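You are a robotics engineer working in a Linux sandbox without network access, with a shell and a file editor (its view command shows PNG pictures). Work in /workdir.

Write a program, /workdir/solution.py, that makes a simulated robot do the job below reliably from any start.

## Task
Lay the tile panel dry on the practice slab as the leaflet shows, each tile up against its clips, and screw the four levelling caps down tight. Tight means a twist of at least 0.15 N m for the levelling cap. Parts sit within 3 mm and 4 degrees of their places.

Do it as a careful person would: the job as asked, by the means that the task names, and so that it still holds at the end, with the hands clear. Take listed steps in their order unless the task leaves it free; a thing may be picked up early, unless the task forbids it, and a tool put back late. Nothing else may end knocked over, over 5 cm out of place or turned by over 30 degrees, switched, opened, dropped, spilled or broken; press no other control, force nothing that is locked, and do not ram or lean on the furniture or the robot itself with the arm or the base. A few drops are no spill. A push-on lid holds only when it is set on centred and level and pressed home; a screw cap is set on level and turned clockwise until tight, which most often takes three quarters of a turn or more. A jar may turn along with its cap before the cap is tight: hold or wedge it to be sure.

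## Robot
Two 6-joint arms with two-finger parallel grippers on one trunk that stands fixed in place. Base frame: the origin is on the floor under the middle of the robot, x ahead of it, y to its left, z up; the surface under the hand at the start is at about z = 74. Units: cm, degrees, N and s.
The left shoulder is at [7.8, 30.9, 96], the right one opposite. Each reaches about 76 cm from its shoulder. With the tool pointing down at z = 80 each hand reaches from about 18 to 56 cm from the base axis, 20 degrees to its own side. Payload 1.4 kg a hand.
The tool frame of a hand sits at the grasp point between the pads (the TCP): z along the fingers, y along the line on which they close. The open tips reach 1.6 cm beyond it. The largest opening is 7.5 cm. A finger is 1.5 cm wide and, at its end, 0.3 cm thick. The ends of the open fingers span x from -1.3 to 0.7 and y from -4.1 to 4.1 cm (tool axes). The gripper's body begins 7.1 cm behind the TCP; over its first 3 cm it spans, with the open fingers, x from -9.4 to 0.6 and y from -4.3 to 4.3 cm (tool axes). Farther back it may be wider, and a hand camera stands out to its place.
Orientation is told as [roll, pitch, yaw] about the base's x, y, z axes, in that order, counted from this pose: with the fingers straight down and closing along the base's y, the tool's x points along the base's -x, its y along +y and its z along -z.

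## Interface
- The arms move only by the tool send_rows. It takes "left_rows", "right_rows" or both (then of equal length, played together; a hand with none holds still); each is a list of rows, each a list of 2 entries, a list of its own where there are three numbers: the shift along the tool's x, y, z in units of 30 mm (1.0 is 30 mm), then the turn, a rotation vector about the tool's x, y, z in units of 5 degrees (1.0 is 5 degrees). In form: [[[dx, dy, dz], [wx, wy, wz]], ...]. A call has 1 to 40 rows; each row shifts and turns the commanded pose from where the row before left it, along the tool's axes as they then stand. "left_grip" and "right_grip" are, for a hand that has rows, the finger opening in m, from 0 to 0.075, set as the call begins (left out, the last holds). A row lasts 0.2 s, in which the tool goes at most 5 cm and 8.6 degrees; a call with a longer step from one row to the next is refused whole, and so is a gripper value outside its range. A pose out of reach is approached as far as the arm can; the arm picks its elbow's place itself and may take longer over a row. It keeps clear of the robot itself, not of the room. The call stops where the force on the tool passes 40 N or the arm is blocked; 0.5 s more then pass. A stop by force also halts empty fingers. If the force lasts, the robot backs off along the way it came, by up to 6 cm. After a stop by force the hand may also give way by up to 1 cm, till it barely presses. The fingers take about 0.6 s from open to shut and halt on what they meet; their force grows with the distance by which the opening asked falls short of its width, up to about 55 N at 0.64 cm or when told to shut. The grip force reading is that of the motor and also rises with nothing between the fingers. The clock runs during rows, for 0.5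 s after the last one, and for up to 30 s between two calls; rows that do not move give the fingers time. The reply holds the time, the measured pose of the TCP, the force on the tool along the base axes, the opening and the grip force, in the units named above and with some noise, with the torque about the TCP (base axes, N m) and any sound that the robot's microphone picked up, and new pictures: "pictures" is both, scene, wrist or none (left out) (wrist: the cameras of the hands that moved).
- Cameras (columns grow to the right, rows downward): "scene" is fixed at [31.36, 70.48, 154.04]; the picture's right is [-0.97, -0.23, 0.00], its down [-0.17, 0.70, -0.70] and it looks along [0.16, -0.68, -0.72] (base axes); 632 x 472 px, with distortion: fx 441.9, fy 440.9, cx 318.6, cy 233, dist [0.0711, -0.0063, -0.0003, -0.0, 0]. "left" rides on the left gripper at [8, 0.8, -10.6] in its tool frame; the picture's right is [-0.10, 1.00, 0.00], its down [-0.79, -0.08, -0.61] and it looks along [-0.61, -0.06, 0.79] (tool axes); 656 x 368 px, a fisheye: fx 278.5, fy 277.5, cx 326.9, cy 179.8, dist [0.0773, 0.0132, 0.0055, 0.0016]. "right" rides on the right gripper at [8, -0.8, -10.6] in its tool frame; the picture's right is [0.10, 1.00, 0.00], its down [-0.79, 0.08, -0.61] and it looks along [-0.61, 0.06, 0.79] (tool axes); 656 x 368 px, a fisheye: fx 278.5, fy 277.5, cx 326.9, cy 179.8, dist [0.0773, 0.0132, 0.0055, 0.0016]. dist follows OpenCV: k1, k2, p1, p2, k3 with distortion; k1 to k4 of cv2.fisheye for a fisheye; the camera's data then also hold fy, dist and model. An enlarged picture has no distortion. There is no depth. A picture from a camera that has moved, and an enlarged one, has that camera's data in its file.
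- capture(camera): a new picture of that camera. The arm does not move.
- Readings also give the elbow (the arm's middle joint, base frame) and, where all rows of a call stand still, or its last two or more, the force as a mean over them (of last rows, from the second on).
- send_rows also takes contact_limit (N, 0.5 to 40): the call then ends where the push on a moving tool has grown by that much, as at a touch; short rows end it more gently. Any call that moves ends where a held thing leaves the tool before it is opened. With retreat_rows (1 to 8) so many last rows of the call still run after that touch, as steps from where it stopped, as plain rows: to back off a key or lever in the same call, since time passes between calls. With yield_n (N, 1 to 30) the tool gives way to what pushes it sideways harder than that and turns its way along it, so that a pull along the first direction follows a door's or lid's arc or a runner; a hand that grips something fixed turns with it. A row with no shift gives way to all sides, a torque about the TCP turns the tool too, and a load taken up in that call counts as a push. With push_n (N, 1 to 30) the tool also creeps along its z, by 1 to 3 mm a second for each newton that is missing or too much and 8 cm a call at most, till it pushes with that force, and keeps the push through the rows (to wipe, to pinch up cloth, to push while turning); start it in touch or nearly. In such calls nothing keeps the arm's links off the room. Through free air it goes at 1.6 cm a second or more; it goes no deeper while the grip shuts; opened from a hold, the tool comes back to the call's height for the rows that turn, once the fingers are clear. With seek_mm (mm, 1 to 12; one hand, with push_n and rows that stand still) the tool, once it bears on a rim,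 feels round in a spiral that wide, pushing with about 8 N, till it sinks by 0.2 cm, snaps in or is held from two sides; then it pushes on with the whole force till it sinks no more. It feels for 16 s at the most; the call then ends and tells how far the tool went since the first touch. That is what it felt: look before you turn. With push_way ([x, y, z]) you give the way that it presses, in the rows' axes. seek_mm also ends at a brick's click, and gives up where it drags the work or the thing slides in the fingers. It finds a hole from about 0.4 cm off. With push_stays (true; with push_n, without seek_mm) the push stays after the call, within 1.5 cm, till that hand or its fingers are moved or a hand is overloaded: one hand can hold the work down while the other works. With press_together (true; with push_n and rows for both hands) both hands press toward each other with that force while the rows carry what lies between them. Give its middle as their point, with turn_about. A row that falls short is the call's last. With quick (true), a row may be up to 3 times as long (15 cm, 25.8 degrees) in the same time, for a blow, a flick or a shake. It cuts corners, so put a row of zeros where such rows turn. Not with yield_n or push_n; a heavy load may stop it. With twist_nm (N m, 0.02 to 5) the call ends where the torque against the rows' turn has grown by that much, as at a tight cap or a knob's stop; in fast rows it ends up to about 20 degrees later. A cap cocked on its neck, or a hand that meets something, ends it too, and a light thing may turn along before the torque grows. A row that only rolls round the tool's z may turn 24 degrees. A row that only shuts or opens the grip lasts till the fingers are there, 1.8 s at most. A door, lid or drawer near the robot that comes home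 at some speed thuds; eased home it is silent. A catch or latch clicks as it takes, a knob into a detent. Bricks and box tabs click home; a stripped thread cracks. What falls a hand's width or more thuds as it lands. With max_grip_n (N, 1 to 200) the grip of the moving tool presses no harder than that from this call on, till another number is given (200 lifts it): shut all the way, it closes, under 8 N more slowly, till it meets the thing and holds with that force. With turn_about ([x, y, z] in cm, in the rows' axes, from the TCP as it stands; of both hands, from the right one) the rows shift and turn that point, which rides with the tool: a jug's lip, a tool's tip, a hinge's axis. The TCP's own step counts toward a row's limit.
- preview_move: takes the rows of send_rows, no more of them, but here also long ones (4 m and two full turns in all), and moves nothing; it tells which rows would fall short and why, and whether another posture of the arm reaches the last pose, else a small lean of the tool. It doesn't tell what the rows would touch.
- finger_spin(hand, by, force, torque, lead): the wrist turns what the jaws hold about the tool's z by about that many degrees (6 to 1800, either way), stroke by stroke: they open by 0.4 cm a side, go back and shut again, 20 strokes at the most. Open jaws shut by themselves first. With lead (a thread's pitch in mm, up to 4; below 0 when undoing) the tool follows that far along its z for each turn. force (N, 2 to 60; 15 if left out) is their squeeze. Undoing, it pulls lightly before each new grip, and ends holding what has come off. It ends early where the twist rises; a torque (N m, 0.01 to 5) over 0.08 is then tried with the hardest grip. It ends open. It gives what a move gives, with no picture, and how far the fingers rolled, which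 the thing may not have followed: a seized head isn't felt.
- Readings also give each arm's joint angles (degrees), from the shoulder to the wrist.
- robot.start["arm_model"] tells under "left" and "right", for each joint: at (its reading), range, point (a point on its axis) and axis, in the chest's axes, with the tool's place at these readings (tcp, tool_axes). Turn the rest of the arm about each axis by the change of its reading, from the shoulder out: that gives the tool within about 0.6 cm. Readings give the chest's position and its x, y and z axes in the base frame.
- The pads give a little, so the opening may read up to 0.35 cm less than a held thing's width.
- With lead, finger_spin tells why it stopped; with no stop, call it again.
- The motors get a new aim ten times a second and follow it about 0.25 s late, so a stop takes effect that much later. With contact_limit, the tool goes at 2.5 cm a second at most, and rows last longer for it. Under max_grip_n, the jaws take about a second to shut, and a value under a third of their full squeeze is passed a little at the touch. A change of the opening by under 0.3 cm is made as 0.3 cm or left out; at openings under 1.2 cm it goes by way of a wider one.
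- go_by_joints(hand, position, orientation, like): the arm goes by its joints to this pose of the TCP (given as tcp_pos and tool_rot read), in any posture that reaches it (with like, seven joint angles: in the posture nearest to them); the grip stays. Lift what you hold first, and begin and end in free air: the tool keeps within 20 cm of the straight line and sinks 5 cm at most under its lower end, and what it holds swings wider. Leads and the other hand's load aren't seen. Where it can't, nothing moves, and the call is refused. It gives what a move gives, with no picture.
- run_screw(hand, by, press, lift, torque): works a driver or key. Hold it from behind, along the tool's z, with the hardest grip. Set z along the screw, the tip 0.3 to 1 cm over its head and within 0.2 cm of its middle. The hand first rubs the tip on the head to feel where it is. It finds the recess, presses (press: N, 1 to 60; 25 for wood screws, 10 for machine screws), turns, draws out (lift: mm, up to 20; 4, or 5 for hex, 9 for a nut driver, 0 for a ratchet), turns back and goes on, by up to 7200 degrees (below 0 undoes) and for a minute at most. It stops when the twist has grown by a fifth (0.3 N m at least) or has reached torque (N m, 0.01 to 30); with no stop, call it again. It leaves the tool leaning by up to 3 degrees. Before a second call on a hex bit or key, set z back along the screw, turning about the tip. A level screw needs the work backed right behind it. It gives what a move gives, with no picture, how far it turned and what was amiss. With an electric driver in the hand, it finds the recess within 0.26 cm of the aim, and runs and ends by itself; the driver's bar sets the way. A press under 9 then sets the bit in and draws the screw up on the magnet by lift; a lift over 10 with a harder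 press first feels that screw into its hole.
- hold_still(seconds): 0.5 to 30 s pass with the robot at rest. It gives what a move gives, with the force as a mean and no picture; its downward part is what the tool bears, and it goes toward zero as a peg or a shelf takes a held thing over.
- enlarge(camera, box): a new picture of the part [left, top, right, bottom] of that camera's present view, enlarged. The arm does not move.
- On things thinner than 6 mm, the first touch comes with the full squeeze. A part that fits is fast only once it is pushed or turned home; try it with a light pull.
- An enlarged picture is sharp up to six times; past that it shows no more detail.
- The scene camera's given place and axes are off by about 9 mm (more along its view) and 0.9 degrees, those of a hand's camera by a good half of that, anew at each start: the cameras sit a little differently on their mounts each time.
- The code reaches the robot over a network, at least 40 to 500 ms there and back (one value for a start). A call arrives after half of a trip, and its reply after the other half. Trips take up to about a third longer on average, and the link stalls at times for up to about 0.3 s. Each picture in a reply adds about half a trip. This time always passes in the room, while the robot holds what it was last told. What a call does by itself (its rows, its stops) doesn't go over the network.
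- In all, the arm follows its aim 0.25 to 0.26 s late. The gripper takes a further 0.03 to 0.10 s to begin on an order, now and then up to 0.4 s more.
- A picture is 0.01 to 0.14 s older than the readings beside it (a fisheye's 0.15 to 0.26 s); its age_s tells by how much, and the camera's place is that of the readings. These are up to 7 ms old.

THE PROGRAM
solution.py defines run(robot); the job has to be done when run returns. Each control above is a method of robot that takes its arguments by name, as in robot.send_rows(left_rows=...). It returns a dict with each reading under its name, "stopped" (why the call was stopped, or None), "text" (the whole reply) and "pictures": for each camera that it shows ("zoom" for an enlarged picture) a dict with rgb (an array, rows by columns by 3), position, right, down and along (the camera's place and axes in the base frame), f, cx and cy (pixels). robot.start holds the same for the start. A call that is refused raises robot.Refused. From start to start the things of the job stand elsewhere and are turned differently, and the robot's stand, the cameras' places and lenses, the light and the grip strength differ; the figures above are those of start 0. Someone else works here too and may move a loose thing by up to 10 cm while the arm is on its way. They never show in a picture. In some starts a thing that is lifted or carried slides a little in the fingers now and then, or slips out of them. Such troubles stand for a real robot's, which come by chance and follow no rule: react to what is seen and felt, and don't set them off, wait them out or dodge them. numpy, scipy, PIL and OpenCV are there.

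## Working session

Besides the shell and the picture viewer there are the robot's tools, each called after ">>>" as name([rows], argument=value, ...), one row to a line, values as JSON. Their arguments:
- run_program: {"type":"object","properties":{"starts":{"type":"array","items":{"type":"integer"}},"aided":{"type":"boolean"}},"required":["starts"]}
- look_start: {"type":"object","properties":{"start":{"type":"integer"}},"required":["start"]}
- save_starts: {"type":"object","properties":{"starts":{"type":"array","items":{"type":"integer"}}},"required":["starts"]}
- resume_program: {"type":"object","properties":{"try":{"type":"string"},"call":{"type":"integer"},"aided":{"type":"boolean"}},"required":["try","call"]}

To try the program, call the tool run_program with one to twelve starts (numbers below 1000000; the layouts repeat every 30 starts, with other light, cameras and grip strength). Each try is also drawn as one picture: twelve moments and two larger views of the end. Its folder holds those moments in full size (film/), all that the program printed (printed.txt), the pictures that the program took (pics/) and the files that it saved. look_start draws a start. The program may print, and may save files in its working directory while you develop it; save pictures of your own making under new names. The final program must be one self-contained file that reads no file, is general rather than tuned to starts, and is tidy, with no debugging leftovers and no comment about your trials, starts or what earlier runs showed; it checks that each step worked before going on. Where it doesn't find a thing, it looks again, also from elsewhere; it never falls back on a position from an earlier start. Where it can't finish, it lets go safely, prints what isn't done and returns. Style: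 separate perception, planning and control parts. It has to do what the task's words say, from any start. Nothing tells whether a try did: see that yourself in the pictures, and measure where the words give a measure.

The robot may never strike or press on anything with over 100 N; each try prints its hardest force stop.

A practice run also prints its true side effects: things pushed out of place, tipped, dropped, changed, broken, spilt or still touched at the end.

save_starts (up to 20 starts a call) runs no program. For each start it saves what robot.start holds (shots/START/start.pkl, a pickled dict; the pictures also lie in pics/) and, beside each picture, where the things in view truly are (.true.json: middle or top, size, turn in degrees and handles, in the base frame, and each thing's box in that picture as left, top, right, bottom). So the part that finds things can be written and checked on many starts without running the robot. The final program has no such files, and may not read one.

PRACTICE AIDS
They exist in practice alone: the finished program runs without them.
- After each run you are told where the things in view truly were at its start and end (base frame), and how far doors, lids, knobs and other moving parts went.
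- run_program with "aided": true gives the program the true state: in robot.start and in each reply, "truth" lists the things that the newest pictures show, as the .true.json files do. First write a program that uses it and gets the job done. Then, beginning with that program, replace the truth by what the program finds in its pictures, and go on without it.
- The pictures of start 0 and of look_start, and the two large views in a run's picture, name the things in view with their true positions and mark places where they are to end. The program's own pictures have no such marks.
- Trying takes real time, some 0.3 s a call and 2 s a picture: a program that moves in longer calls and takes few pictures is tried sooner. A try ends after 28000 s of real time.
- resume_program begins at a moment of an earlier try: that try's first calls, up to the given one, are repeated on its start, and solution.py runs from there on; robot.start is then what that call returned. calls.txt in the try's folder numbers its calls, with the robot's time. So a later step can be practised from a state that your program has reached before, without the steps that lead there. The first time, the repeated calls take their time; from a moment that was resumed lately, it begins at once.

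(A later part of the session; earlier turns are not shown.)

```bash
cd /workdir/dev; cat src/50_search.py src/55_scene.py
```

```text
# =============================================================================
# Perception: finding the slab and the parts in a picture
# =============================================================================

class TopView:
    """A picture redrawn as seen from above on a level plane; rows run along x, columns along y."""

    def __init__(self, look, low, high, z, cell):
        self.low, self.cell, self.z = np.asarray(low, float), cell, z
        xs, ys = (np.arange(a, b, cell) for a, b in zip(low, high))
        points = np.stack(np.meshgrid(xs, ys, [z], indexing="ij"), -1)[:, :, 0]
        self.colours = look.views[0].colours(look.views[0].project(look.in_camera(points)))
        coarse = points[1::3, 1::3]
        seen = np.float32(look.sees(coarse.reshape(-1, 3)).reshape(coarse.shape[:2]))
        self.seen = cv2.resize(seen, points.shape[1::-1], interpolation=cv2.INTER_NEAREST)

    def mean(self, values, half, yaw, centre=(0.0, 0.0), hole=None):
        """At each cell the mean of the values over a turned oblong, and the share of it that is seen."""
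        reach = math.ceil((math.hypot(*half) + math.hypot(*centre)) / self.cell)
        cells = np.stack(np.mgrid[-reach:reach + 1, -reach:reach + 1], -1) * self.cell
        local = np.abs(cells @ turn(UP * yaw)[:2, :2] - centre)
        kernel = np.float32((local <= half).all(axis=-1) & ((local > hole).any(axis=-1) if hole else True))
        kernel /= kernel.sum()
        share = cv2.filter2D(self.seen, -1, kernel, borderType=cv2.BORDER_CONSTANT)
        total = cv2.filter2D(np.float32(values) * self.seen, -1, kernel, borderType=cv2.BORDER_CONSTANT)
        return total / np.maximum(share, 0.02), share

    def peaks(self, scores, yaws, apart, least, count):
        """The best places, as flat poses, from one map of scores for each yaw."""
        best, turned = np.max(scores, axis=0), np.argmax(scores, axis=0)
        tops = np.argwhere((best == ndimage.maximum_filter(best, round(apart / self.cell) * 2 + 1)) & (best > least))
        tops = sorted(map(tuple, tops), key=lambda cell: -best[cell])[:count]
        return [flat_pose((*(self.low + np.array(cell) * self.cell), self.z), yaws[turned[cell]]) for cell in tops]


def slab_guesses(look):
    """Where a bright, even oblong of the slab's size shows; the look is in the base's axes."""
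    top = TopView(look, (15, -50), (85, 50), 0.0, 0.6)
    bright = np.log(top.colours[..., 2] + 0.1)
    yaws, scores = np.arange(-24, 25, 4), []
    inner, outer = np.array(SLAB_HALF) - 0.5, np.array(SLAB_HALF) + 2.0
    for yaw in yaws:
        inside, share = top.mean(bright, inner, yaw)
        scatter = np.sqrt(np.maximum(top.mean(bright ** 2, inner, yaw)[0] - inside ** 2, 0))
        around, _ = top.mean(bright, outer, yaw, hole=SLAB_HALF)
        scores.append((inside - around - scatter) * np.minimum(share / 0.6, 1))
    return top.peaks(scores, yaws, 3.0, 0.05, 3)


def slab_grey(picture, look, slab):
    """The colour of the slab's top in a picture."""
    across, along = np.meshgrid(np.linspace(-7, 7, 15), np.linspace(-13, 13, 27))
    points = apply(slab, np.stack([across.ravel(), along.ravel(), np.zeros(across.size)], 1))
    pixels = look.views[0].project(look.in_camera(points[look.sees(points)])).round().astype(int)
    return np.median(picture["rgb"][pixels[:, 1], pixels[:, 0]], axis=0) if len(pixels) > 30 else None


class Eye:
    """A hand's camera with what has been learnt about it and its arm."""

    def __init__(self, linkage, picture, tool_as_read):
        axes = np.stack([picture["right"], picture["down"], picture["along"]], 1)
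        camera = pose(picture["position"], Rotation.from_matrix(axes).as_matrix())
        self.calibration = Calibration(linkage, inverse(tool_as_read) @ camera)
        self.grey, self.knows_slab = np.full(3, 170.0), False
        self.joints = self.slack = None

    def look(self, pictures, joints, slack, opening):
        self.joints, self.slack = joints, slack
        return self._update(Look([View(picture, self.grey) for picture in pictures], None, None, opening))

    def _update(self, look):
        look.tool = self.calibration.tool(self.joints, self.slack)
        look.eye = look.tool @ self.calibration.camera()
        return look

    def find_slab(self, picture, joints, slack, opening):
        """Searches the picture for the slab and, if it is there, makes it the work frame."""
        calibration, fits = self.calibration, []
        look = self.look([picture], joints, slack, opening)
        for guess in slab_guesses(look):
            grey = slab_grey(picture, look, guess)
            if grey is not None:
                trial = Look([View(picture, grey)], look.eye, look.tool, opening)
                fit = fit_shape(SLAB, guess, spread_of(1.2, 3.0), trial)
                fits.append((fit_shape(SLAB, fit.pose, spread_of(0.4, 1.0), trial), grey))
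        fits = [(fit, grey) for fit, grey in fits if fit.holds(0.7, 0.45)]
        if not fits:
            return
        fit, self.grey = max(fits, key=lambda pair: pair[0].agreement * pair[0].seen)
        base, seen_at = calibration.base, inverse(look.eye) @ fit.pose
        calibration.base = inverse(flat_pose((*fit.pose[:2, 3], 0.0), yaw_of(fit.pose))) @ base
        look = self.look([picture], joints, slack, opening)
        self.knows_slab = self.learn_from_slab(look, (), look.eye @ seen_at)
        if not self.knows_slab:
            calibration.base = base

    def learn_from_slab(self, look, parts, found=None):
        """Corrects the calibration, and the look with it, by where the slab shows."""
        calibration = self.calibration

        def shows(state):
            return look.eye @ inverse(calibration.tool(self.joints, self.slack, state) @ calibration.camera(state))

        def measure(guess, spread):
            if found is not None:
                guess, spread = found, spread_of(0.3, 1.0)
            fit = fit_shape(SLAB, guess, spread, look, parts)
            if fit.seen > 0.08 and fit.agreement < 0.85:
                wider = fit_shape(SLAB, guess, spread + spread_of(0.3, 0.5), look, parts)
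                if wider.agreement > fit.agreement + 0.1:
                    fit = wider
            return fit if fit.holds(0.6, 0.08) else None

        doubt = spread_of(0.02, 0.04)
        fit = calibration.learn(shows, measure, doubt)
        self.last = fit  # DEV
        if fit is not None:
            look.eye = inverse(fit.pose) @ look.eye
            look.tool = look.eye @ inverse(calibration.camera())
        return fit is not None

    def learn_from_fingers(self, look):
        """Corrects the camera's seat by where the open fingers show."""
        def measure(guess, spread):
            fingers = open_fingers(look.opening)
            fits = [fit_shape(fingers, shifted(guess, look.eye[:3, 2] * depth), spread, look, None)
                    for depth in (0.0, -1.0, 1.0)]
            fit = max(fits, key=lambda fit: fit.agreement)
            return fit if fit.holds(0.85) else None

        fit = self.calibration.learn(lambda state: look.eye @ inverse(self.calibration.camera(state)), measure,
                                     spread_of(0.01, 0.05))
        self.last = fit  # DEV
        self._update(look)
        return fit is not None


WORK_AREA = np.array([(-22.5, -58.0), (23.0, 56.0)])
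FARTHEST_SIGHT = 48.0


def colour_match(part, look, others):
    """How well the colours suit the part where it should show, and the share of it that shows."""
    points, normals = part.kind.shape.skin
    points = apply(part.pose, points)
    facing = (unit(look.eye[:3, 3] - points) * (normals @ part.pose[:3, :3].T)).sum(axis=1)
    points, facing = points[facing > 0], facing[facing > 0]
    view, seen = look.views[0], look.in_camera(points)
    weights = facing * (view.shows(seen) & ~look.hidden(points, others))
    alike = likeness(part.kind, view.colours(view.project(seen)[None])[0])
    return float(alike @ weights / max(weights.sum(), 1e-6)), float(weights.sum() / facing.sum())


def sight_spread(look, point, across, along, turns):
    """A spread that is widest along the line of sight to a point."""
    sight = unit(point - look.eye[:3, 3])
    spread = spread_of(across, turns)
    spread[:3, :3] += np.outer(sight, sight) * along ** 2
    return spread


def rolled_over(kind, guess):
    """A pose and, for a trim, the same on its edge and on its side."""
    return [guess @ turned_about(np.eye(4), X_AXIS * roll, kind.shape.centre)
            for roll in ((0, 45, -45, 90) if kind is TRIM else (0,))]


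def flat_guesses(kind, look):
    """Poses at which a tile or a trim may lie, from where its colour fills an oblong of its size."""
    half = kind.shape.corners.max(axis=0)
    low = np.maximum(WORK_AREA[0] - 5, look.eye[:2, 3] - 36)
    high = np.minimum(WORK_AREA[1], look.eye[:2, 3] + 36)
    top = TopView(look, low, high, BOARD_Z + min(half[2], 0.5 + half[:2].min() / 5), 0.3)
    alike, scores = likeness(kind, top.colours), []
    yaws = np.arange(0, 180, 9 if kind.sort == "tile" else 4)
    for yaw in yaws:
        inside, share = top.mean(alike, half[:2], yaw)
        around, _ = top.mean(alike, half[:2] + 1.2, yaw, hole=tuple(half[:2] + 0.5))
        scores.append((inside - 0.8 * around) * np.minimum(share / 0.6, 1))
    for guess in top.peaks(scores, yaws, 1.2, 0.25, 8):
        guess[2, 3], sight = BOARD_Z, guess[:3, 3] - look.eye[:3, 3]
        rises = (1.0, 2.0) if over_slab(guess[:3, 3], 1.0) else (0.0,)
        poses = [rolled for rise in rises for rolled in rolled_over(kind, shifted(guess, sight * rise / sight[2]))]
        yield [(p, sight_spread(look, p[:3, 3], 0.4, 0.8, turns)) for p in poses for turns in ((2, 2, 3), (9, 9, 4))]


@functools.cache
def attitudes(kind):
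    """Rotations in which a clip or a cap may rest, with a penalty for the less common ones."""
    spins = np.arange(0, 180, 15) if kind is CLIP else [0]
    leans = (0, 18, 34, 65, 90, 110) if kind is CLIP else (0, 18, 36, 65, 99, 180)
    rows = [(turn(UP * way) @ turn(X_AXIS * lean) @ turn(UP * spin), 0.04 * (lean > 0) + 0.03 * (lean > 40))
            for lean in leans for way in (range(0, 360, 20) if lean % 180 else [0]) for spin in spins]
    return columns(rows)


def blobs(kind, look, known):
    """The sight lines of each patch of a kind's colour that no known part explains."""
    view = look.views[0]
    pixels = np.argwhere(ndimage.binary_opening(likeness(kind, view.image) > 0.4))[:, ::-1]
    rays = view.rays(pixels) @ look.eye[:3, :3].T
    ranges = (BOARD_Z - look.eye[2, 3]) / np.minimum(rays[:, 2], -1e-3)
    points = look.eye[:3, 3] + rays * ranges[:, None]
    fresh = ((points[:, :2] > WORK_AREA[0]) & (points[:, :2] < WORK_AREA[1] + 3)).all(axis=1) & (ranges < FARTHEST_SIGHT)
    fresh[fresh] = ~look.hidden(points[fresh] + 3 * rays[fresh], known)
    mask = np.zeros(view.image.shape[:2], bool)
    mask[pixels[fresh, 1], pixels[fresh, 0]] = True
    labels = ndimage.label(mask)[0][pixels[:, 1], pixels[:, 0]]
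    areas = np.bincount(labels, (ranges / view.focal[0]) ** 2)
    for label in np.flatnonzero((areas > 4) & (areas < 45)):
        patch = rays[labels == label]
        if label and areas[label] < 19:
            yield patch
        if label and areas[label] > 15:
            along = (patch - patch.mean(axis=0)) @ np.linalg.svd(patch - patch.mean(axis=0), full_matrices=False)[2][0]
            yield from np.array_split(patch[np.argsort(along)], max(2, round(areas[label] / 12)))


def lump_guesses(kind, look, known):
    """Poses at which a clip or a cap may rest, from how well their outlines suit a patch of colour."""
    rotations, penalties = attitudes(kind)
    corners = (kind.shape.corners - kind.shape.centre) @ rotations.transpose(0, 2, 1)
    angles = np.radians(np.arange(0, 360, 15))
    circle = np.stack([np.cos(angles), np.sin(angles)], 1)
    for rays in blobs(kind, look, known):
        sight = unit(rays.mean(axis=0))
        plane = np.linalg.svd(sight[None])[2][1:]
        rough = (BOARD_Z + 1.0 - look.eye[2, 3]) / sight[2]
        patch = (rays @ plane.T / (rays @ sight)[:, None] @ circle.T).max(axis=0) + 0.3 / look.views[0].focal[0]
        outlines = (corners @ plane.T / (1 + corners @ sight / rough)[..., None] @ circle.T).max(axis=1)
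        sizes = np.clip(outlines.mean(axis=1) / patch.mean(), rough - 2.5, rough + 2.5)
        misfits = patch * sizes[:, None] - outlines
        shifts = misfits @ circle / (len(circle) / 2)
        costs = np.sqrt(((misfits - shifts @ circle.T) ** 2).mean(axis=1)) + penalties + 0.02 * np.abs(sizes - rough)
        upright, lying = np.flatnonzero(penalties == 0), np.flatnonzero(rotations[:, 2, 2] < 0.1)
        guesses = []
        for i in dict.fromkeys([*upright[np.argsort(costs[upright])[:2]], *np.argsort(costs)[:4], *lying[np.argsort(costs[lying])[:2]]]):
            centre = look.eye[:3, 3] + sight * sizes[i] + shifts[i] @ plane
            turns = (7, 7, 7) if penalties[i] else (2, 2, 7)
            guesses.append((pose(centre - rotations[i] @ kind.shape.centre, rotations[i]),
                            sight_spread(look, centre, 0.2, 0.8, turns)))
        yield guesses


def unrest(part):
    """A penalty for a pose in which a part can hardly be at rest."""
    skin = apply(part.pose, part.kind.shape.skin[0])
    lowest, leaning = apply(part.pose, part.kind.shape.corners)[:, 2].min(), lean_of(part.pose) > 8
    if SLAB.shape.distance(skin * (1, 1, 0)).min() <= 0:
        gap = max(-SLAB.shape.distance(skin).min(), lowest - 1.5, 0.0)
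    else:
        levels = (TABLE_Z,) if 8 < lean_of(part.pose) < 50 else (TABLE_Z, BOARD_Z)
        gap = min(abs(lowest - level) for level in levels)
    return 0.04 * leaning + 0.25 * max(0.0, gap - 0.3) ** 2


def settle(part):
    """Refines the pose of a part that seems to lie flat on something by taking it that it does."""
    axes = part.pose[:3, :3].T * np.sign(part.pose[2, :3])[:, None]
    lean = turn_between(axes[axes[:, 2].argmax()], UP)
    if norm(lean) > 5:
        return
    corners = apply(turned_about(part.pose, lean, part.centre), part.kind.shape.corners)
    levels = (0.0, TILE_THICKNESS) if over_slab(part.centre) else (TABLE_Z, BOARD_Z)
    drop = min(np.array(levels) - corners[:, 2].min(), key=abs)
    spread = spread_at(part.spread, part.centre - part.pose[:3, 3])
    gain = spread[:, 2:5] @ np.linalg.inv(spread[2:5, 2:5] + np.diag([0.15 + max(0.0, abs(drop) - 0.5), 0.4, 0.4]) ** 2)
    twist = gain @ (drop, *lean[:2])
    part.pose = shifted(turned_about(part.pose, twist[3:], part.centre), twist[:3])


def find_in_hand(kind, guess, look, others):
    """The pose of a held part, if it shows, and whether the part has slid from where it was thought to be.
    The pads leave it little room but to shift and turn between them; the plainest account that fits is taken."""
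    usual = (1.0, 0.8, 1.0) if kind is TRIM else (1.5, 3.0, 1.5)
    turned = (1.5, 12, 1.5) if kind.sort in ("trim", "tile") else (8, 15, 5)
    fits = []
    for shifts, turns in ((0.2, 0.09, 0.15), usual), ((0.6, 0.12, 0.5), usual), ((0.7, 0.12, 0.7), turned):
        spread = spread_at(spread_of(shifts, turns, look.tool[:3, :3]), guess[:3, 3] - look.tool[:3, 3])
        fit = fit_shape(kind, guess, spread, look, others)
        if not fits or fit.holds(max(fits[-1].agreement + 0.1, 0.62), 0.2):
            fits.append(fit)
        if fits[-1].agreement > 0.82:
            break
    return fits[-1].pose if fits[-1].holds(0.6, 0.2) else None, len(fits) > 1


def overlap(one, other):
    return other.distance(apply(one.pose, one.kind.shape.skin[0])).min() < -0.45 or norm(one.centre - other.centre) < (
        0.8 if TRIM in (one.kind, other.kind) else 2.0)


class Scene:
    """The parts, as far as they have been seen, and those that are not where they were thought to be."""

    def __init__(self):
        self.parts, self.missing = [], []

    def others(self, part):
        return [other for other in self.parts if other is not part]

    def lose(self, part):
        self.parts = self.others(part)
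        self.missing.append(part)

    def lacking(self, credit=0.0):
        return [kind for kind, count in STOCK.items()
                if sum(part.kind is kind and part.credit >= credit for part in self.parts) < count]

    @staticmethod
    def judge(kind, guess, spread, look, others, least_shown=0.35, scope=1.0):
        """Fits a part. Its credit tells how well edges and colours bear it out; None if too little shows."""
        fit = fit_shape(kind, guess, spread, look, others, scope)
        part = Part(kind, fit.pose, fit.spread)
        colour, shown = colour_match(part, look, others)
        part.credit = fit.agreement * min(1.0, 0.3 + colour) if min(fit.seen, shown) > least_shown else None
        return part

    def search(self, kind, look):
        """Takes up the parts of a kind that show and are not known yet."""
        for guesses in lump_guesses(kind, look, self.parts) if kind in (CLIP, CAP) else flat_guesses(kind, look):
            if any(overlap(Part(kind, guesses[0][0]), part) for part in self.parts if part.kind is kind):
                continue
            trials = [self.judge(kind, guess, spread, look, self.parts, 0.55) for guess, spread in guesses]
            best = max(trials, key=lambda part: (part.credit or 0) - unrest(part))
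            rivals = [part for part in self.parts if overlap(best, part)]
            inside = ((best.centre[:2] > WORK_AREA[0]) & (best.centre[:2] < WORK_AREA[1])).all()
            if (inside and (best.credit or 0) - unrest(best) > (0.4 if kind in (CLIP, CAP) else 0.6)
                    and all(best.credit > part.credit and not part.placed for part in rivals)):
                self.parts = [part for part in self.parts if part not in rivals] + [best]
                settle(best)
        ranked = sorted((part for part in self.parts if part.kind is kind), key=lambda part: (not part.placed, -part.credit))
        self.parts = [part for part in self.parts if part not in ranked[STOCK[kind]:]]

    def recheck(self, part, look):
        """Measures a known part again. Gives whether it is there, or None if the look can't tell."""
        others = self.others(part)
        if norm(part.centre - look.eye[:3, 3]) > FARTHEST_SIGHT or colour_match(part, look, others)[1] < 0.4:
            return None
        trial = self.judge(part.kind, part.pose, part.spread + spread_of(0.12, 0.7), look, others)
        if trial.credit is None:
            return None
        if trial.credit < 0.8:
            wider = self.judge(part.kind, part.pose, part.spread + spread_of(0.5, 5.0), look, others)
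            trial = wider if (wider.credit or 0) > trial.credit + 0.08 else trial
        if trial.credit > 0.55:
            part.pose, part.spread, part.credit = trial.pose, trial.spread, (part.credit + trial.credit) / 2
            settle(part)
        return trial.credit > 0.55

    def refine(self, part, guess, looks):
        """Measures a part by some close looks together, searching ever farther from a guess.
        Gives the credits of the looks that show it."""
        kind, others = part.kind, self.others(part)
        starts = [(guess, spread_of(0.25, 2.5), scope) for scope in (0.3, 1.0)]
        starts += [(rolled, spread_of(0.5, 5.0), 1.0) for rolled in rolled_over(kind, guess)]
        best, best_credits, best_score = None, [], -math.inf
        for start, spread, scope in starts:
            trial, credits = Part(kind, start, spread), []
            for look in looks:
                step = self.judge(kind, trial.pose, trial.spread + spread_of(0.03, 0.2), look, others, 0.25, scope)
                credits.append(step.credit or 0.0)
                trial = step if credits[-1] > 0.6 else trial
            score = np.mean(credits) - unrest(trial)
            if score > best_score + 0.06:
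                best, best_credits, best_score = trial, [credit for credit in credits if credit > 0.6], score
            if best_score > 0.8:
                break
        if best_credits:
            part.pose, part.spread = best.pose, best.spread
        return best_credits

    def update(self, look):
        """Measures the loose parts in view, forgets those that are gone and searches for what is lacking."""
        doubted = [part for part in self.parts if not part.placed and self.recheck(part, look) is False]
        self.parts = [part for part in self.parts if part not in doubted]
        for kind in self.lacking(0.78):
            self.search(kind, look)
        for part in doubted:
            others = self.parts
            if (part.kind in self.lacking() and colour_match(part, look, others)[0] > 0.45
                    and not any(overlap(part, other) for other in others)):
                self.parts.append(part)
```

```bash
cd /workdir/dev; cat src/60_room.py src/62_grips.py
```

```text
# =============================================================================
# Planning: where the hand has room, and what the arms reach
# =============================================================================

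HOPELESS = 30.0
BACK_OF_BENCH = 15.5
HAND_BODY = np.array([(x, y, z) for x in np.linspace(-9.4, 0.6, 8) for y in np.linspace(-4.3, 4.3, 7) for z in (-7.1, -10.1)
                      if x in (-9.4, 0.6) or abs(y) == 4.3]
                     + [(x, y, z) for x, z in ((9.0, -9.84), (10.5, -11.8), (5.0, -10.5)) for y in (-2.0, -0.7, 0.7, 2.0)]
                     + [(x - 4.4, y, z) for depth in (-14.0, -19.0) for x, y, z in ring(4.8, depth, 10)])


@functools.lru_cache(maxsize=64)
def finger_points(closed, opened):
    """Points along the edges of the fingers, over all the way between two openings."""
    sections = np.array(FINGER_SECTIONS[::-1]).T
    points = []
    for z in np.r_[np.linspace(FINGER_TIP, -1.4, 8), np.linspace(-2.0, -5.0, 5)]:
        least, greatest, thickness = (np.interp(z, sections[0], column) for column in sections[1:])
        ys = np.linspace(closed / 2 + 0.1, opened / 2 + thickness, 3 if z > -1 else 2)
        points += [(x, side * y, z) for x in np.linspace(least, greatest, 3 if z > 1 else 2) for y in ys for side in (1, -1)]
    return np.array(points)


class Terrain:
    """The height of whatever lies about, as maps that are grown sideways by several margins.

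    The boards are not looked for: their level counts everywhere, except round a part to be taken
    that is seen to lie lower."""

    CELL, LOW, HIGH = 0.15, np.array([-36.0, -68.0]), np.array([30.0, 66.0])
    MARGINS = (0.0, 0.1, 0.35, 0.7, 1.6)

    def __init__(self, parts, taken=None):
        heights = np.full(np.ceil((self.HIGH - self.LOW) / self.CELL).astype(int), BOARD_Z, np.float32)
        self._raise(heights, Part(SLAB, np.eye(4)))
        for centres, half, depth in (POCKETS, POCKET_HALF, POCKET_DEPTH), (GROOVES, GROOVE_HALF, GROOVE_DEPTH):
            for centre in centres:
                heights[self._patch(np.array(oblong(*half, 0.0, centre)))[0]] = -depth
        for part in parts:
            self._raise(heights, part)
        if taken is not None:
            self._sink(heights, taken)
        self.maps = np.stack([cv2.dilate(heights, cv2.getStructuringElement(cv2.MORPH_ELLIPSE, (size, size)))
                              for size in (2 * round(margin / self.CELL) + 1 for margin in self.MARGINS)])

    def _cells(self, points):
        return ((np.clip(points[..., :2], self.LOW, self.HIGH - self.CELL) - self.LOW) / self.CELL).astype(int)

    def _patch(self, corners, border=0.0):
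        """The cells round some points, and where they lie."""
        low, high = self._cells(corners.min(axis=0) - border), self._cells(corners.max(axis=0) + border) + 1
        cells = np.s_[low[0]:high[0], low[1]:high[1]]
        return cells, (np.stack(np.mgrid[cells], -1) + 0.5) * self.CELL + self.LOW

    def _raise(self, heights, part):
        for solid in part.kind.shape.solids:
            cells, places = self._patch(apply(part.pose, solid.corners))
            planes = solid.planes @ inverse(part.pose)
            slope = np.where(np.abs(planes[:, 2]) < 1e-4, 1e-4, planes[:, 2])
            levels = -(places @ planes[:, :2].T + planes[:, 3]) / slope
            top, bottom = levels[..., slope > 0].min(axis=-1), levels[..., slope < 0].max(axis=-1)
            heights[cells] = np.where(top > bottom, np.maximum(heights[cells], top), heights[cells])

    def _sink(self, heights, part):
        corners = apply(part.pose, part.kind.shape.corners)
        patch, lowest = heights[self._patch(corners, 3.0)[0]], corners[:, 2].min()
        ground = (patch == BOARD_Z) | (patch < lowest + 0.15)
        patch[ground] = np.minimum(patch[ground], lowest)

    def heights(self, points, margin=0.0):
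        cells = self._cells(points)
        return self.maps[self.MARGINS.index(margin)][cells[..., 0], cells[..., 1]]

    def gaps(self, poses, points, margins):
        """For each margin and each pose, the least height over the terrain of points that ride with it."""
        poses = np.float32(poses)
        placed = np.float32(points) @ poses[:, :3, :3].transpose(0, 2, 1) + poses[:, None, :3, 3]
        cells = self._cells(placed)
        index = cells[..., 0] * self.maps.shape[2] + cells[..., 1]
        return [(placed[..., 2] - self.maps[self.MARGINS.index(margin)].take(index)).min(axis=1) for margin in margins]

    def crowding(self, tools, closed, opened):
        """A cost for how near the hand comes to things, at each of some poses."""
        touch, close, near = (np.clip(-gap, 0, 1) for gap in self.gaps(tools, finger_points(closed, opened), (0.1, 0.35, 0.7)))
        body, round_body = self.gaps(tools, HAND_BODY, (0.7, 1.6))
        front = (tools[:, 0, :3] @ HAND_BODY[::5].T).max(axis=1) + tools[:, 0, 3]
        return (45 * touch + 2.0 * np.minimum(4 * close, 1) + 0.5 * np.minimum(4 * near, 1) + 40 * np.clip(0.6 - body, 0, 1)
                + np.clip(1 - round_body / 2.2, 0, 1) ** 2 + (np.maximum(front - BACK_OF_BENCH, 0) / 4) ** 2)


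def strain(calibration, tools):
    """A cost for how near poses of the tool bring an arm to the ends of its joints."""
    joints = calibration.rough_joints(tools)
    spare = np.minimum(joints - LOWEST_JOINTS, HIGHEST_JOINTS - joints)
    cost = (np.maximum(1 - spare / (12, 12, 18, 10, 25, 12), 0) ** 2).sum(axis=-1) * 1.5
    return np.where(spare.min(axis=-1) > 4.0, cost, np.inf)


def viewpoint(calibration, point, distance, yaw, tilt, roll=0.0):
    """A pose from which the hand's camera sees a point, turned as nearly as asked as the arm allows."""
    options = list(itertools.product((0, -20, 20, -40, 40), (0, -10, 10, 20, 30), (0, 3, 6, 10, 15, 20)))
    inward = unit((calibration.base[:3, :3] @ calibration.linkage.shoulder + calibration.base[:3, 3] - point) * (1, 1, 0))
    tools = []
    for more_yaw, more_tilt, back in options:
        rotation = tool_rotation(yaw + more_yaw, tilt + more_tilt, roll)
        position = point + inward * back - rotation @ (calibration.camera()[:3, 3] + distance * unit((-0.37, 0, 0.93)))
        tools.append(pose(np.maximum(position, (-np.inf, -np.inf, 6.5)), rotation))
    costs = strain(calibration, np.array(tools)) + ((np.array(options) / (30, 18, 6)) ** 2).sum(axis=1)
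    return tools[np.argmin(costs)] if np.isfinite(costs.min()) else None


def passage(calibration, terrain, start, goal, points, headroom=1.3):
    """Postures from one to another, raised so that points that ride with the tool clear the terrain."""
    count = 3 + int(np.abs(goal - start).max() / 4)
    postures = np.linspace(start, goal, count)
    for _ in range(2):
        tools = np.array([calibration.tool(posture, 0.0) for posture in postures])
        lifts = ndimage.maximum_filter1d(np.maximum(headroom - terrain.gaps(tools, points, (1.6,))[0], 0), 3)
        for posture, lift in zip(postures, lifts):
            posture += np.degrees(lift / (calibration.linkage.levers(posture)[1] + 40)) * np.array([0, -1, 0, 1, 0, 0])
    return [*np.minimum(postures, HIGHEST_JOINTS - 2), goal]


# =============================================================================
# Planning: how parts can be held, and where they go
# =============================================================================

@functools.cache
def symmetries(kind):
    """The turns that leave a part looking the same."""
    turns = [flat_pose((0, 0, 0), yaw) for yaw in range(0, 360, 15 if kind is CAP else 180)]
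    if kind is TRIM:
        turns += [turned_about(p, X_AXIS * 180, kind.shape.centre) for p in turns]
    return np.array(turns)


@dataclass(eq=False)
class Grip:
    """The tool's pose in a part's frame, and the part's width between the pads."""
    tool: np.ndarray
    width: float
    cost: float = 0.0

    def opening(self, gap):
        """An opening that leaves a gap on either side; the jaws make no narrow opening exactly."""
        return min(max(self.width + 2 * gap, 1.3), WIDEST_OPENING)


def pinch(yaw, tilt, point, width, cost=0.0, tips=None):
    """A grip with the middle of the pads at a point or, if given, with the fingertips at that height."""
    rotation = tool_rotation(yaw, tilt)
    tool = pose(point - rotation[:, 2] * 0.8, rotation)
    if tips is not None:
        tool[2, 3] += tips - apply(tool, [(-0.6, 0, FINGER_TIP), (0.6, 0, FINGER_TIP)])[:, 2].min()
    return Grip(tool, width, cost + min(max(abs(tilt - 10) - 12, 0) / 25, 1.3) ** 2)


@functools.cache
def grips(kind):
    tilts = (-15, 0, 10, 20, 30, 38, 46)
    if kind.sort == "tile":
        return [pinch(90, tilt, (0, along, 0), 5.0, (along / 4) ** 2, 0.2) for tilt in tilts for along in (-3, -1.5, 0, 1.5, 3)]
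    if kind is TRIM:
        pairs = list(itertools.product(tilts, range(-6, 7, 2)))
        upright = [pinch(0, tilt, (along, 0, 0), 1.0, (along / 4.5) ** 2, 0.6) for tilt, along in pairs]
        lying = [pinch(0, tilt, (along, 0, 0), 1.3, (along / 4.5) ** 2, -0.3) for tilt, along in pairs]
        return upright + [Grip(pose(kind.shape.centre, turn(X_AXIS * 90)) @ grip.tool, grip.width, grip.cost) for grip in lying]
    tilts += (58, 72, 90, 110, 135, 160, 180, -30, -50, -70, -90, -110, -130, -155)
    if kind is CLIP:
        options = [pinch(yaw, tilt, (0, 0, height), width, cost + abs(height - 2.2))
                   for yaw, width, cost in ((90, 0.29, 0.0), (0, 1.46, 0.3)) for tilt in tilts for height in (2.2, 2.6)]
        options += [pinch(yaw, tilt, (0, 0, 0.1), width, 1.5) for yaw, width in ((90, 3.0), (0, 3.6))
                    for tilt in tilts if abs(tilt) > 60]
    else:
        options = [pinch(0, tilt, (0, 0, height), width, cost) for tilt in tilts
                   for height, width, cost in ((2.4, 2.6, 0.0), (2.9, 2.6, 0.6), (0.3, 3.76, 1.5))]
    return [grip for grip in options
            if kind.shape.distance(apply(grip.tool, finger_points(grip.width, grip.width))).min() > 0.04]


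@functools.cache
def approaches(kind, grip):
    """The tool's poses in the part's frame from which a grip comes about, and their costs.
    A trim may be taken with the hand rolled over, for reach: it squares up between the pads."""
    tools, costs = [grip.tool], [0.0]
    for roll in (12, -12, 22, -22, 32, -32) if kind is TRIM else ():
        down = -UP if grip.width < 1.1 else Y_AXIS
        rolled = turned_about(grip.tool, X_AXIS * roll, kind.shape.centre)
        deepest = (apply(rolled, finger_points(grip.width, grip.opening(0.65))) @ down).max()
        tools.append(shifted(rolled, down * ((kind.shape.corners @ down).max() - 0.15 - deepest)))
        costs.append(0.6 + abs(roll) / 12)
    return np.array(tools), np.array(costs)


@dataclass
class Stage:
    """A part's pose on its way, the point on which it bears there, and the way it is pushed against its guides."""
    pose: np.ndarray
    point: np.ndarray
    push: np.ndarray


@dataclass(eq=False)
class Way:
    """How a part comes to rest: from that height down to its first stage, then on through the others.
    A way that binds the part can't be gone back."""
    stages: list
    height: float
    rest: np.ndarray
    cost: float = 0.0
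    binds: bool = False

    @property
    def poses(self):
        return np.array([shifted(self.stages[0].pose, UP * self.height)] + [stage.pose for stage in self.stages])


def straight_down(end, rest):
    return Way([Stage(end, end[:3, 3], np.zeros(3))], 2.0, rest)


def edge_first(rest, half, toward, steps, height, cost=0.0):
    """A way on which a part leans toward a corner of its place, touches down a little short of it
    and slides up to the guides there. Each step has the leans toward x and toward y, and by how
    much the part is short in x and in y."""
    toward, stages = np.array([*toward, 0.0]), []
    corner, guided = toward * (*half, 0.0), np.array([*steps[0][1], 0.0]) > 0
    for leans, short in steps:
        leans, short = np.array([*leans, 0.0]), np.array([*short, 0.0])
        leaning = turned_about(rest, np.cross(UP, toward * leans), rest[:3, 3] + corner)
        stages.append(Stage(shifted(leaning, -toward * short), rest[:3, 3] + corner * (leans > 0) - toward * short,
                            toward * (guided & (short == 0))))
    return Way(stages, height, rest, cost)


@dataclass(eq=False)
class Place:
    """Where a part belongs, and the ways of bringing it there. outward points to where a tile that
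    has to be pushed up to its clips comes from."""
    name: str
    kind: Kind
    pose: np.ndarray
    ways: list
    outward: np.ndarray = None
    part: Part = None
    tries: int = 0
    tight: bool = False

    def error(self, part):
        """The twist from this place to a part."""
        turns = [turn_vector(rotation @ self.pose[:3, :3].T) for rotation in (part.pose @ symmetries(self.kind))[:, :3, :3]]
        return np.r_[part.centre - apply(self.pose, self.kind.shape.centre), min(turns, key=norm)]

    def excess(self, part):
        """By how much a part's errors pass their limits. A cap may stand anywhere on its thread."""
        error = self.error(part)
        if self.kind is CAP:
            error[2] -= np.clip(error[2], 0, THREAD_LENGTH)
        return np.abs(error) - SEATING_LIMITS[self.kind.sort]

    def admits(self, part):
        return bool((self.excess(part) < 0).all())

    def is_plain(self, part):
        """Whether a part has been measured well enough to tell if it sits in this place."""
        excess, sigmas = self.excess(part), np.sqrt(np.diag(part.spread))
        return (excess > 2 * sigmas).any() or (excess < -sigmas).all()

    def gap(self, part):
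        """How far a tile that lies flat in line with its clips has to be pushed to be up against them."""
        error = self.error(part)
        if self.outward is None or np.any(np.abs(error) > (2.0, 0.45, 0.3, 2.0, 3.0, 10.0)):
            return 0.0
        return error[:3] @ self.outward + 4.5 * math.radians(abs(error[5]))

    def borders(self, other):
        return other is not self and norm(other.pose[:2, 3] - self.pose[:2, 3]) < 8


CORNERS = list(itertools.product((1, -1), repeat=2))
SEATING_LIMITS = {"trim": (0.22, 0.22, 0.2, 8.0, 0.9, 1.5), "clip": (0.17, 0.17, 0.2, 2.4, 2.4, 3.5),
                  "tile": (0.27, 0.28, 0.23, 1.7, 2.6, 3.0), "cap": (0.45, 0.45, 0.4, 10.0, 10.0, 180.0)}
FINGER_ROOM = 0.7


def trim_place(x, y):
    rest = flat_pose((x, y, -GROOVE_DEPTH))
    steps = [((1.3, 15), (0.35, 0.28)), ((1.3, 15), (0, 0.28)), ((0, 15), (0, 0.28)), ((0, 14), (0, 0)), ((0, 3), (0, 0))]
    ways = [edge_first(rest, (7.85, 0.5), corner, steps, 2.0) for corner in CORNERS]
    return Place(f"the edge trim at y = {y:.0f}", TRIM, rest, ways)


def clip_place(x, y):
    rest = flat_pose((x, y, -POCKET_DEPTH))
    ways = [edge_first(rest, (1.5, 1.8), corner, [(leans, (0.36, 0.36)), (leans, (0, 0))], 2.0, (max(leans) - 6) / 15)
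            for corner in CORNERS for leans in ((6, 6), (13, 6), (6, 13))]
    return Place(f"the clip at x = {x:.0f}, y = {y:.0f}", CLIP, rest, ways)


def tile_place(kind, row, column):
    """Tiles of the middle row go down between the clips' straps. The others are set down a little
    farther out, where a finger has room, and are then pushed up to their clips."""
    rest = flat_pose((row * ROW_PITCH, column * TILE_PITCH, 0.0))
    start, ends = shifted(rest, X_AXIS * row * FINGER_ROOM), [-column] if column else (1, -1)
    rolls = [(1, 0)] + [(side, roll) for side in (1, -1) for roll in ((7, 14, 20) if row else (6,))]
    ways = [edge_first(start, (2.5, 5.0), (side, end), [((roll, 7), (0, 0.33)), ((roll, 7), (0, 0)), ((roll, 0.5), (0, 0))],
                       2.2 if row else 3.6, roll / 12) for end in ends for side, roll in rolls]
    name = f"the {kind.name} in the {('near', 'middle', 'far')[row + 1]} row at y = {rest[1, 3]:.0f}"
    return Place(name, kind, shifted(rest, -X_AXIS * row * 0.05), ways, X_AXIS * row if row else None)


def cap_place(x, y):
    """A cap is set on its thread and given a first turn."""
    rest = flat_pose((x, y, TILE_THICKNESS))
    top = rest[:3, 3] + UP * THREAD_LENGTH
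    stages = [Stage(flat_pose(top, yaw), top, np.zeros(3)) for yaw in (0, -50)]
    return Place(f"the cap at x = {x:.0f}, y = {y:.0f}", CAP, rest, [Way(stages, 1.5, stages[-1].pose, binds=True)])


def leaflet_steps():
    """The places of each step, in the leaflet's order."""
    rows = (0, (WHITE, BLACK, WHITE)), (1, (GREEN, WHITE, GREEN)), (-1, (GREEN, WHITE, GREEN))
    return [[trim_place(*groove) for groove in GROOVES], [clip_place(*pocket) for pocket in POCKETS],
            *([tile_place(kind, row, column) for kind, column in zip(kinds, (1, 0, -1))] for row, kinds in rows),
            [cap_place(*pocket) for pocket in POCKETS]]
```

```bash
cd /workdir/dev; cat src/64_routes.py src/66_pushes.py
```

```text
# =============================================================================
# Planning: which arm takes a part how, and where it is set down in between if it has to be
# =============================================================================

PICK_GAPS, RELEASE_GAP, RELAY_COST = ((0.65, 0.0), (0.25, 1.0)), 0.2, 2.0


def backed_off(tools, height):
    """Poses above others, in the plane of the pads."""
    closing = tools[..., :3, 1]
    return shifted(tools, unit(UP - closing * closing[..., 2:]) * height)


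def pick_hover(tools):
    return backed_off(tools, 5.0)


def pick_costs(calibration, terrain, tools, grip, gap):
    costs = np.maximum(strain(calibration, tools), strain(calibration, pick_hover(tools))) + tools[..., 2, 1] ** 2
    costs[tools[..., 2, 2] > -0.4] = np.inf
    possible = np.isfinite(costs)
    costs[possible] += terrain.crowding(tools[possible], grip.width, grip.opening(gap))
    return costs


def put_costs(calibration, terrain, tools, grip):
    """Costs of ways, given by the tool's poses along them in the last axis but two."""
    costs = strain(calibration, tools).max(axis=-1)
    possible = np.isfinite(costs)
    costs[possible] += terrain.crowding(tools[possible][:, -1], grip.width, grip.opening(RELEASE_GAP))
    return costs


def spare_spots(part, terrain):
    """Poses in which a part can rest on the slab or on laid tiles, and a cost for each."""
    shape, lying = part.kind.shape, part.kind.sort in ("cap", "clip") and lean_of(part.pose) > 60
    rotations = [turn(UP * yaw) for yaw in range(0, 180, {"cap": 180, "clip": 45}.get(part.kind.sort, 30))]
    rotations += [turn(UP * yaw) @ part.pose[:3, :3] for yaw in range(0, 360, 30) if lying]
    spots, costs = [], []
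    for rotation in rotations:
        skin = (shape.skin[0] - shape.centre) @ rotation.T
        bottom = ((shape.corners - shape.centre) @ rotation.T)[:, 2].min()
        for x, y in itertools.product(np.arange(-8.5, 9, 2.83), np.arange(-13.5, 14, 3.0)):
            under = terrain.heights(skin + (x, y, 0))
            level = under.max()
            if (-0.1 < level < TILE_THICKNESS + 0.25 and (under > level - 0.15).mean() > 0.8
                    and terrain.heights(skin + (x, y, 0), 0.7).max() < level + 0.15):
                spots.append(pose((x, y, level - bottom) - rotation @ shape.centre, rotation))
                costs.append(0.7 * (level > 0.5) + 0.5 * (under < level - 0.15).mean())
    return np.array(spots).reshape(-1, 4, 4), np.array(costs)


def release_leans(kind):
    """Leans from which a part falls onto its underside when it is let go, with their costs."""
    angles = {"tile": (12,), "trim": (15, 30), "clip": (20, 38), "cap": (15, 28)}[kind.sort]
    axes = {"tile": (X_AXIS, Y_AXIS), "trim": (X_AXIS,), "clip": (X_AXIS, Y_AXIS), "cap": (Y_AXIS,)}[kind.sort]
    leans = []
    for axis, angle, sign in itertools.product(axes, angles, (1, -1)):
        leaning = pose(rotation=turn(axis * angle * sign))
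        leans.append((shifted(leaning, UP * (0.1 - apply(leaning, kind.shape.corners)[:, 2].min())), 1.0 + angle / 20))
    return leans


@dataclass
class Pick:
    arm: object
    grip: Grip
    tool: np.ndarray
    opening: float
    cost: float


def grip_made(part, pick, tool, opening):
    """The grip that has come about where the fingers have shut with the tool at this pose.
    The part has squared up between the pads; a trim's width tells on which of its sides."""
    planned = inverse(pick.grip.tool)
    centre = apply(planned, part.kind.shape.centre)
    found = turned_about(planned, Y_AXIS * twist_between(np.eye(4), inverse(tool) @ pick.tool)[4], centre)
    found, width = shifted(found, (apply(inverse(tool), part.centre) - centre) * (1, 0, 1)), pick.grip.width
    if part.kind is TRIM and (opening > 1.03) != (width > 1.1):
        found, width = rolled_over(TRIM, found)[-1], 2.3 - width
    return Grip(inverse(found), width)


@dataclass
class Put:
    """poses: those of the way, turned as the part is held."""
    way: Way
    poses: np.ndarray
    cost: float
    is_final: bool


class Route:
    """The best means of bringing one part to a place: straight there, or over spare spots from
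    which the other arm, or another grip, takes it on."""

    def __init__(self, arms, part, place, others):
        self.arms, self.part, self.place, self.others = arms, part, place, others
        self.turns, self.grips = symmetries(part.kind), grips(part.kind)
        self.terrain = Terrain(others)
        self.spots, self.onward, self.leans = np.zeros((0, 4, 4)), np.zeros(0), [(np.eye(4), 0.0)]
        self.holds = list(itertools.product(arms, self.grips))
        self.remaining = np.array([self._to_place(arm, grip)[0].min() for arm, grip in self.holds])
        self.picks = self._picks()
        self.tried_relays = False

    def _picks(self, begun=None):
        terrain, picks = Terrain(self.others, self.part), []
        for arm, grip in self.holds:
            tools, extras = approaches(self.part.kind, grip)
            tools = self.part.pose @ self.turns[:, None] @ tools
            if begun is not None:
                extras = extras + np.minimum(np.linalg.norm((tools - begun) * (4, 4, 4, 1), axis=(-2, -1)) / 2, 1.0)
            options = [(pick_costs(arm.calibration, terrain, tools, grip, gap) + extras + extra, gap) for gap, extra in PICK_GAPS]
            costs, gap = min(options, key=lambda option: option[0].min())
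            failures = self.part.failed_grips
            cost = costs.min() + grip.cost + 1.5 * failures.count((arm.hand, grip)) + 0.5 * len(failures)
            picks.append(Pick(arm, grip, tools[lowest_at(costs)], grip.opening(gap), cost))
        return picks

    def _to_place(self, arm, grip):
        """Costs and tool poses by way and turn."""
        ways = self.place.ways
        tools = np.array([way.poses for way in ways])[:, None] @ (self.turns @ grip.tool)[:, None]
        return put_costs(arm.calibration, self.terrain, tools, grip) + [[way.cost] for way in ways], tools

    def _to_spots(self, arm, grip):
        """Costs and final tool poses by spot, lean and turn."""
        upright = self.spots[:, 2, 2] > 0.9
        tools = self.spots[:, None, None] @ (self.turns @ np.array([lean for lean, _ in self.leans])[:, None] @ grip.tool)
        costs = put_costs(arm.calibration, self.terrain, np.stack([shifted(tools, UP * 2), tools], -3), grip)
        costs[~upright, 1:] = np.inf
        return costs + [[cost] for _, cost in self.leans], tools

    def _from_spots(self, arm, grip):
        tools = self.spots[:, None] @ (self.turns @ grip.tool)
        return pick_costs(arm.calibration, self.terrain, tools, grip, PICK_GAPS[0][0]).min(axis=1) + grip.cost

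    def allow_relays(self):
        """Works out for each spare spot, and from that for each hold, the cost of the rest of the way."""
        self.tried_relays = True
        self.spots, spot_costs = spare_spots(self.part, self.terrain)
        if len(self.spots) == 0:
            return
        taking, direct = np.array([self._from_spots(*hold) for hold in self.holds]), self.remaining
        for leans in [], release_leans(self.part.kind):
            self.leans += leans
            leaving = np.array([self._to_spots(*hold)[0].min(axis=(1, 2)) for hold in self.holds])
            for _ in range(4):
                self.onward = (taking + self.remaining[:, None]).min(axis=0) + spot_costs + RELAY_COST
                self.remaining = np.minimum(direct, (leaving + self.onward).min(axis=1))
            if self.cost < 9:
                break

    @property
    def cost(self):
        return min(pick.cost + remaining for pick, remaining in zip(self.picks, self.remaining))

    def pick(self):
        """The best way to take the part; None if there is none."""
        costs = [pick.cost + remaining for pick, remaining in zip(self.picks, self.remaining)]
        return self.picks[np.argmin(costs)] if min(costs) < HOPELESS else None

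    def renew(self, others, begun):
        """The best pick after a closer look; the one that is begun is kept unless another is much better."""
        self.others, self.terrain = others, Terrain(others)
        self.picks = self._picks(begun.tool)
        return self.pick()

    def put(self, arm, grip, aside=False):
        """The best way to set the part down from a hold, if asked on a spare spot; None if there is none."""
        costs, tools = self._to_place(arm, grip)
        costs += HOPELESS * aside
        best = lowest_at(costs)
        put = Put(self.place.ways[best[0]], tools[best] @ inverse(grip.tool), costs[best], True)
        if put.cost > RELAY_COST + 2 and not self.tried_relays:
            self.allow_relays()
        if len(self.spots):
            costs, tools = self._to_spots(arm, grip)
            costs += np.minimum(self.onward, 20.0)[:, None, None]
            best = lowest_at(costs)
            if costs[best] < put.cost:
                way = straight_down(tools[best] @ inverse(grip.tool), self.spots[best[0]])
                put = Put(way, way.poses, costs[best], False)
        return put if put.cost < 2 * HOPELESS else None


def best_route(arms, candidates, parts, place):
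    """The cheapest route to a place for any of some parts."""
    routes = [Route(arms, part, place, [other for other in parts if other is not part]) for part in candidates]
    routes.sort(key=lambda route: min(pick.cost for pick in route.picks))
    if min(route.cost for route in routes) > RELAY_COST + 1.5:
        routes[0].allow_relays()
    return min(routes, key=lambda route: route.cost)


# =============================================================================
# Planning: pushing a part along with both fingertips
# =============================================================================

PUSH_RUN_UP = 0.5


@dataclass
class Push:
    """tool: the pose at which the fingers just touch the part."""
    arm: object
    tool: np.ndarray
    direction: np.ndarray
    opening: float
    cost: float


def plan_push(arms, terrain, point, direction, opening, heights):
    """Fingers side by side behind a point of a part's side, which reaches over these heights."""
    sections = np.array(FINGER_SECTIONS[::-1]).T
    zs = np.arange(FINGER_TIP, -2.0, -0.05)
    profile = np.concatenate([np.c_[np.interp(zs, sections[0], xs), 0 * zs, zs] for xs in sections[1:3]])
    yaw, pushes = math.degrees(math.atan2(direction[1], direction[0])), []
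    for arm, about, tilt in itertools.product(arms, (0, 180), (-15, 0, 10, 20, 27, 34, 40, 46)):
        rotation = tool_rotation(yaw + about, tilt)
        points = profile @ rotation.T
        lift = heights[0] - points[:, 2].min()
        front = (points[points[:, 2] + lift < heights[1]] @ direction).max()
        tool = pose((*(point - direction * front)[:2], lift), rotation)
        start = shifted(tool, -direction * PUSH_RUN_UP)
        overhang = max(tilt if about else 42 - tilt, 0)
        cost = (strain(arm.calibration, np.array([start, shifted(start, UP * 3), shifted(tool, direction * 1.5)])).max()
                + terrain.crowding(start[None], opening, opening)[0] + (overhang / 35) ** 2 + max(tilt - 25, 0) / 40)
        pushes.append(Push(arm, tool, direction, opening, cost))
    best = min(pushes, key=lambda push: push.cost)
    return best if best.cost < HOPELESS else None


# =============================================================================
# Planning: turning a cap, stroke by stroke
# =============================================================================

STROKE_STEP, LONGEST_STROKE = 10, 180
CAP_GRIP_HEIGHT = 2.4


@dataclass
class Stroke:
    """A clockwise turn by an angle about the upright axis through a cap's foot.
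    tool is the pose at which it begins for a cap that is right down."""
    arm: object
    foot: np.ndarray
    tool: np.ndarray
    angle: float
    opening: float
    cost: float

    @property
    def grip_point(self):
        return apply(inverse(self.tool), self.foot + UP * CAP_GRIP_HEIGHT)

    def at(self, angle, height):
        """The tool's pose for a cap at that height; the fingertips stay clear of its flange."""
        return shifted(turned_about(self.tool, -UP * angle, self.foot), UP * max(height, 0.2))

    def angle_of(self, tool):
        return self.angle / 2 - twist_between(self.at(self.angle / 2, 0.0), tool)[5]

    def arc(self, start, end, height, pitch=0.0):
        angles = np.linspace(start, end, 2 + int(abs(end - start) / STROKE_STEP))[1:]
        return [self.at(angle, height - pitch * (angle - start) / 360) for angle in angles]


def plan_stroke(arms, parts, foot):
    """The stroke that is longest without straining the arm or crowding the hand."""
    terrain = Terrain([part for part in parts if norm(part.centre[:2] - foot[:2]) > 1])
    turns, strokes = np.array([flat_pose(foot, yaw) for yaw in range(200, -201, -STROKE_STEP)]), []
    for arm, tilt, gap in itertools.product(arms, (0, 10, 17, 24, 31, 38, 46, 52), (0.55, 0.35)):
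        grip = pinch(0, tilt, (0, 0, CAP_GRIP_HEIGHT), 2.6)
        tools, opening = turns @ grip.tool, grip.opening(gap)
        costs = np.maximum(*(strain(arm.calibration, shifted(tools, UP * height)) for height in (0.0, THREAD_LENGTH + 3)))
        costs += terrain.crowding(tools, grip.width, opening) + tilt / 100 + 0.55 - gap
        for steps in range(3, LONGEST_STROKE // STROKE_STEP + 1):
            worst = np.lib.stride_tricks.sliding_window_view(costs, steps + 1).max(axis=1)
            strokes.append(Stroke(arm, foot, tools[worst.argmin()], steps * STROKE_STEP, opening, worst.min() + 16 / steps))
    best = min(strokes, key=lambda stroke: stroke.cost)
    return best if best.cost < HOPELESS else None
```

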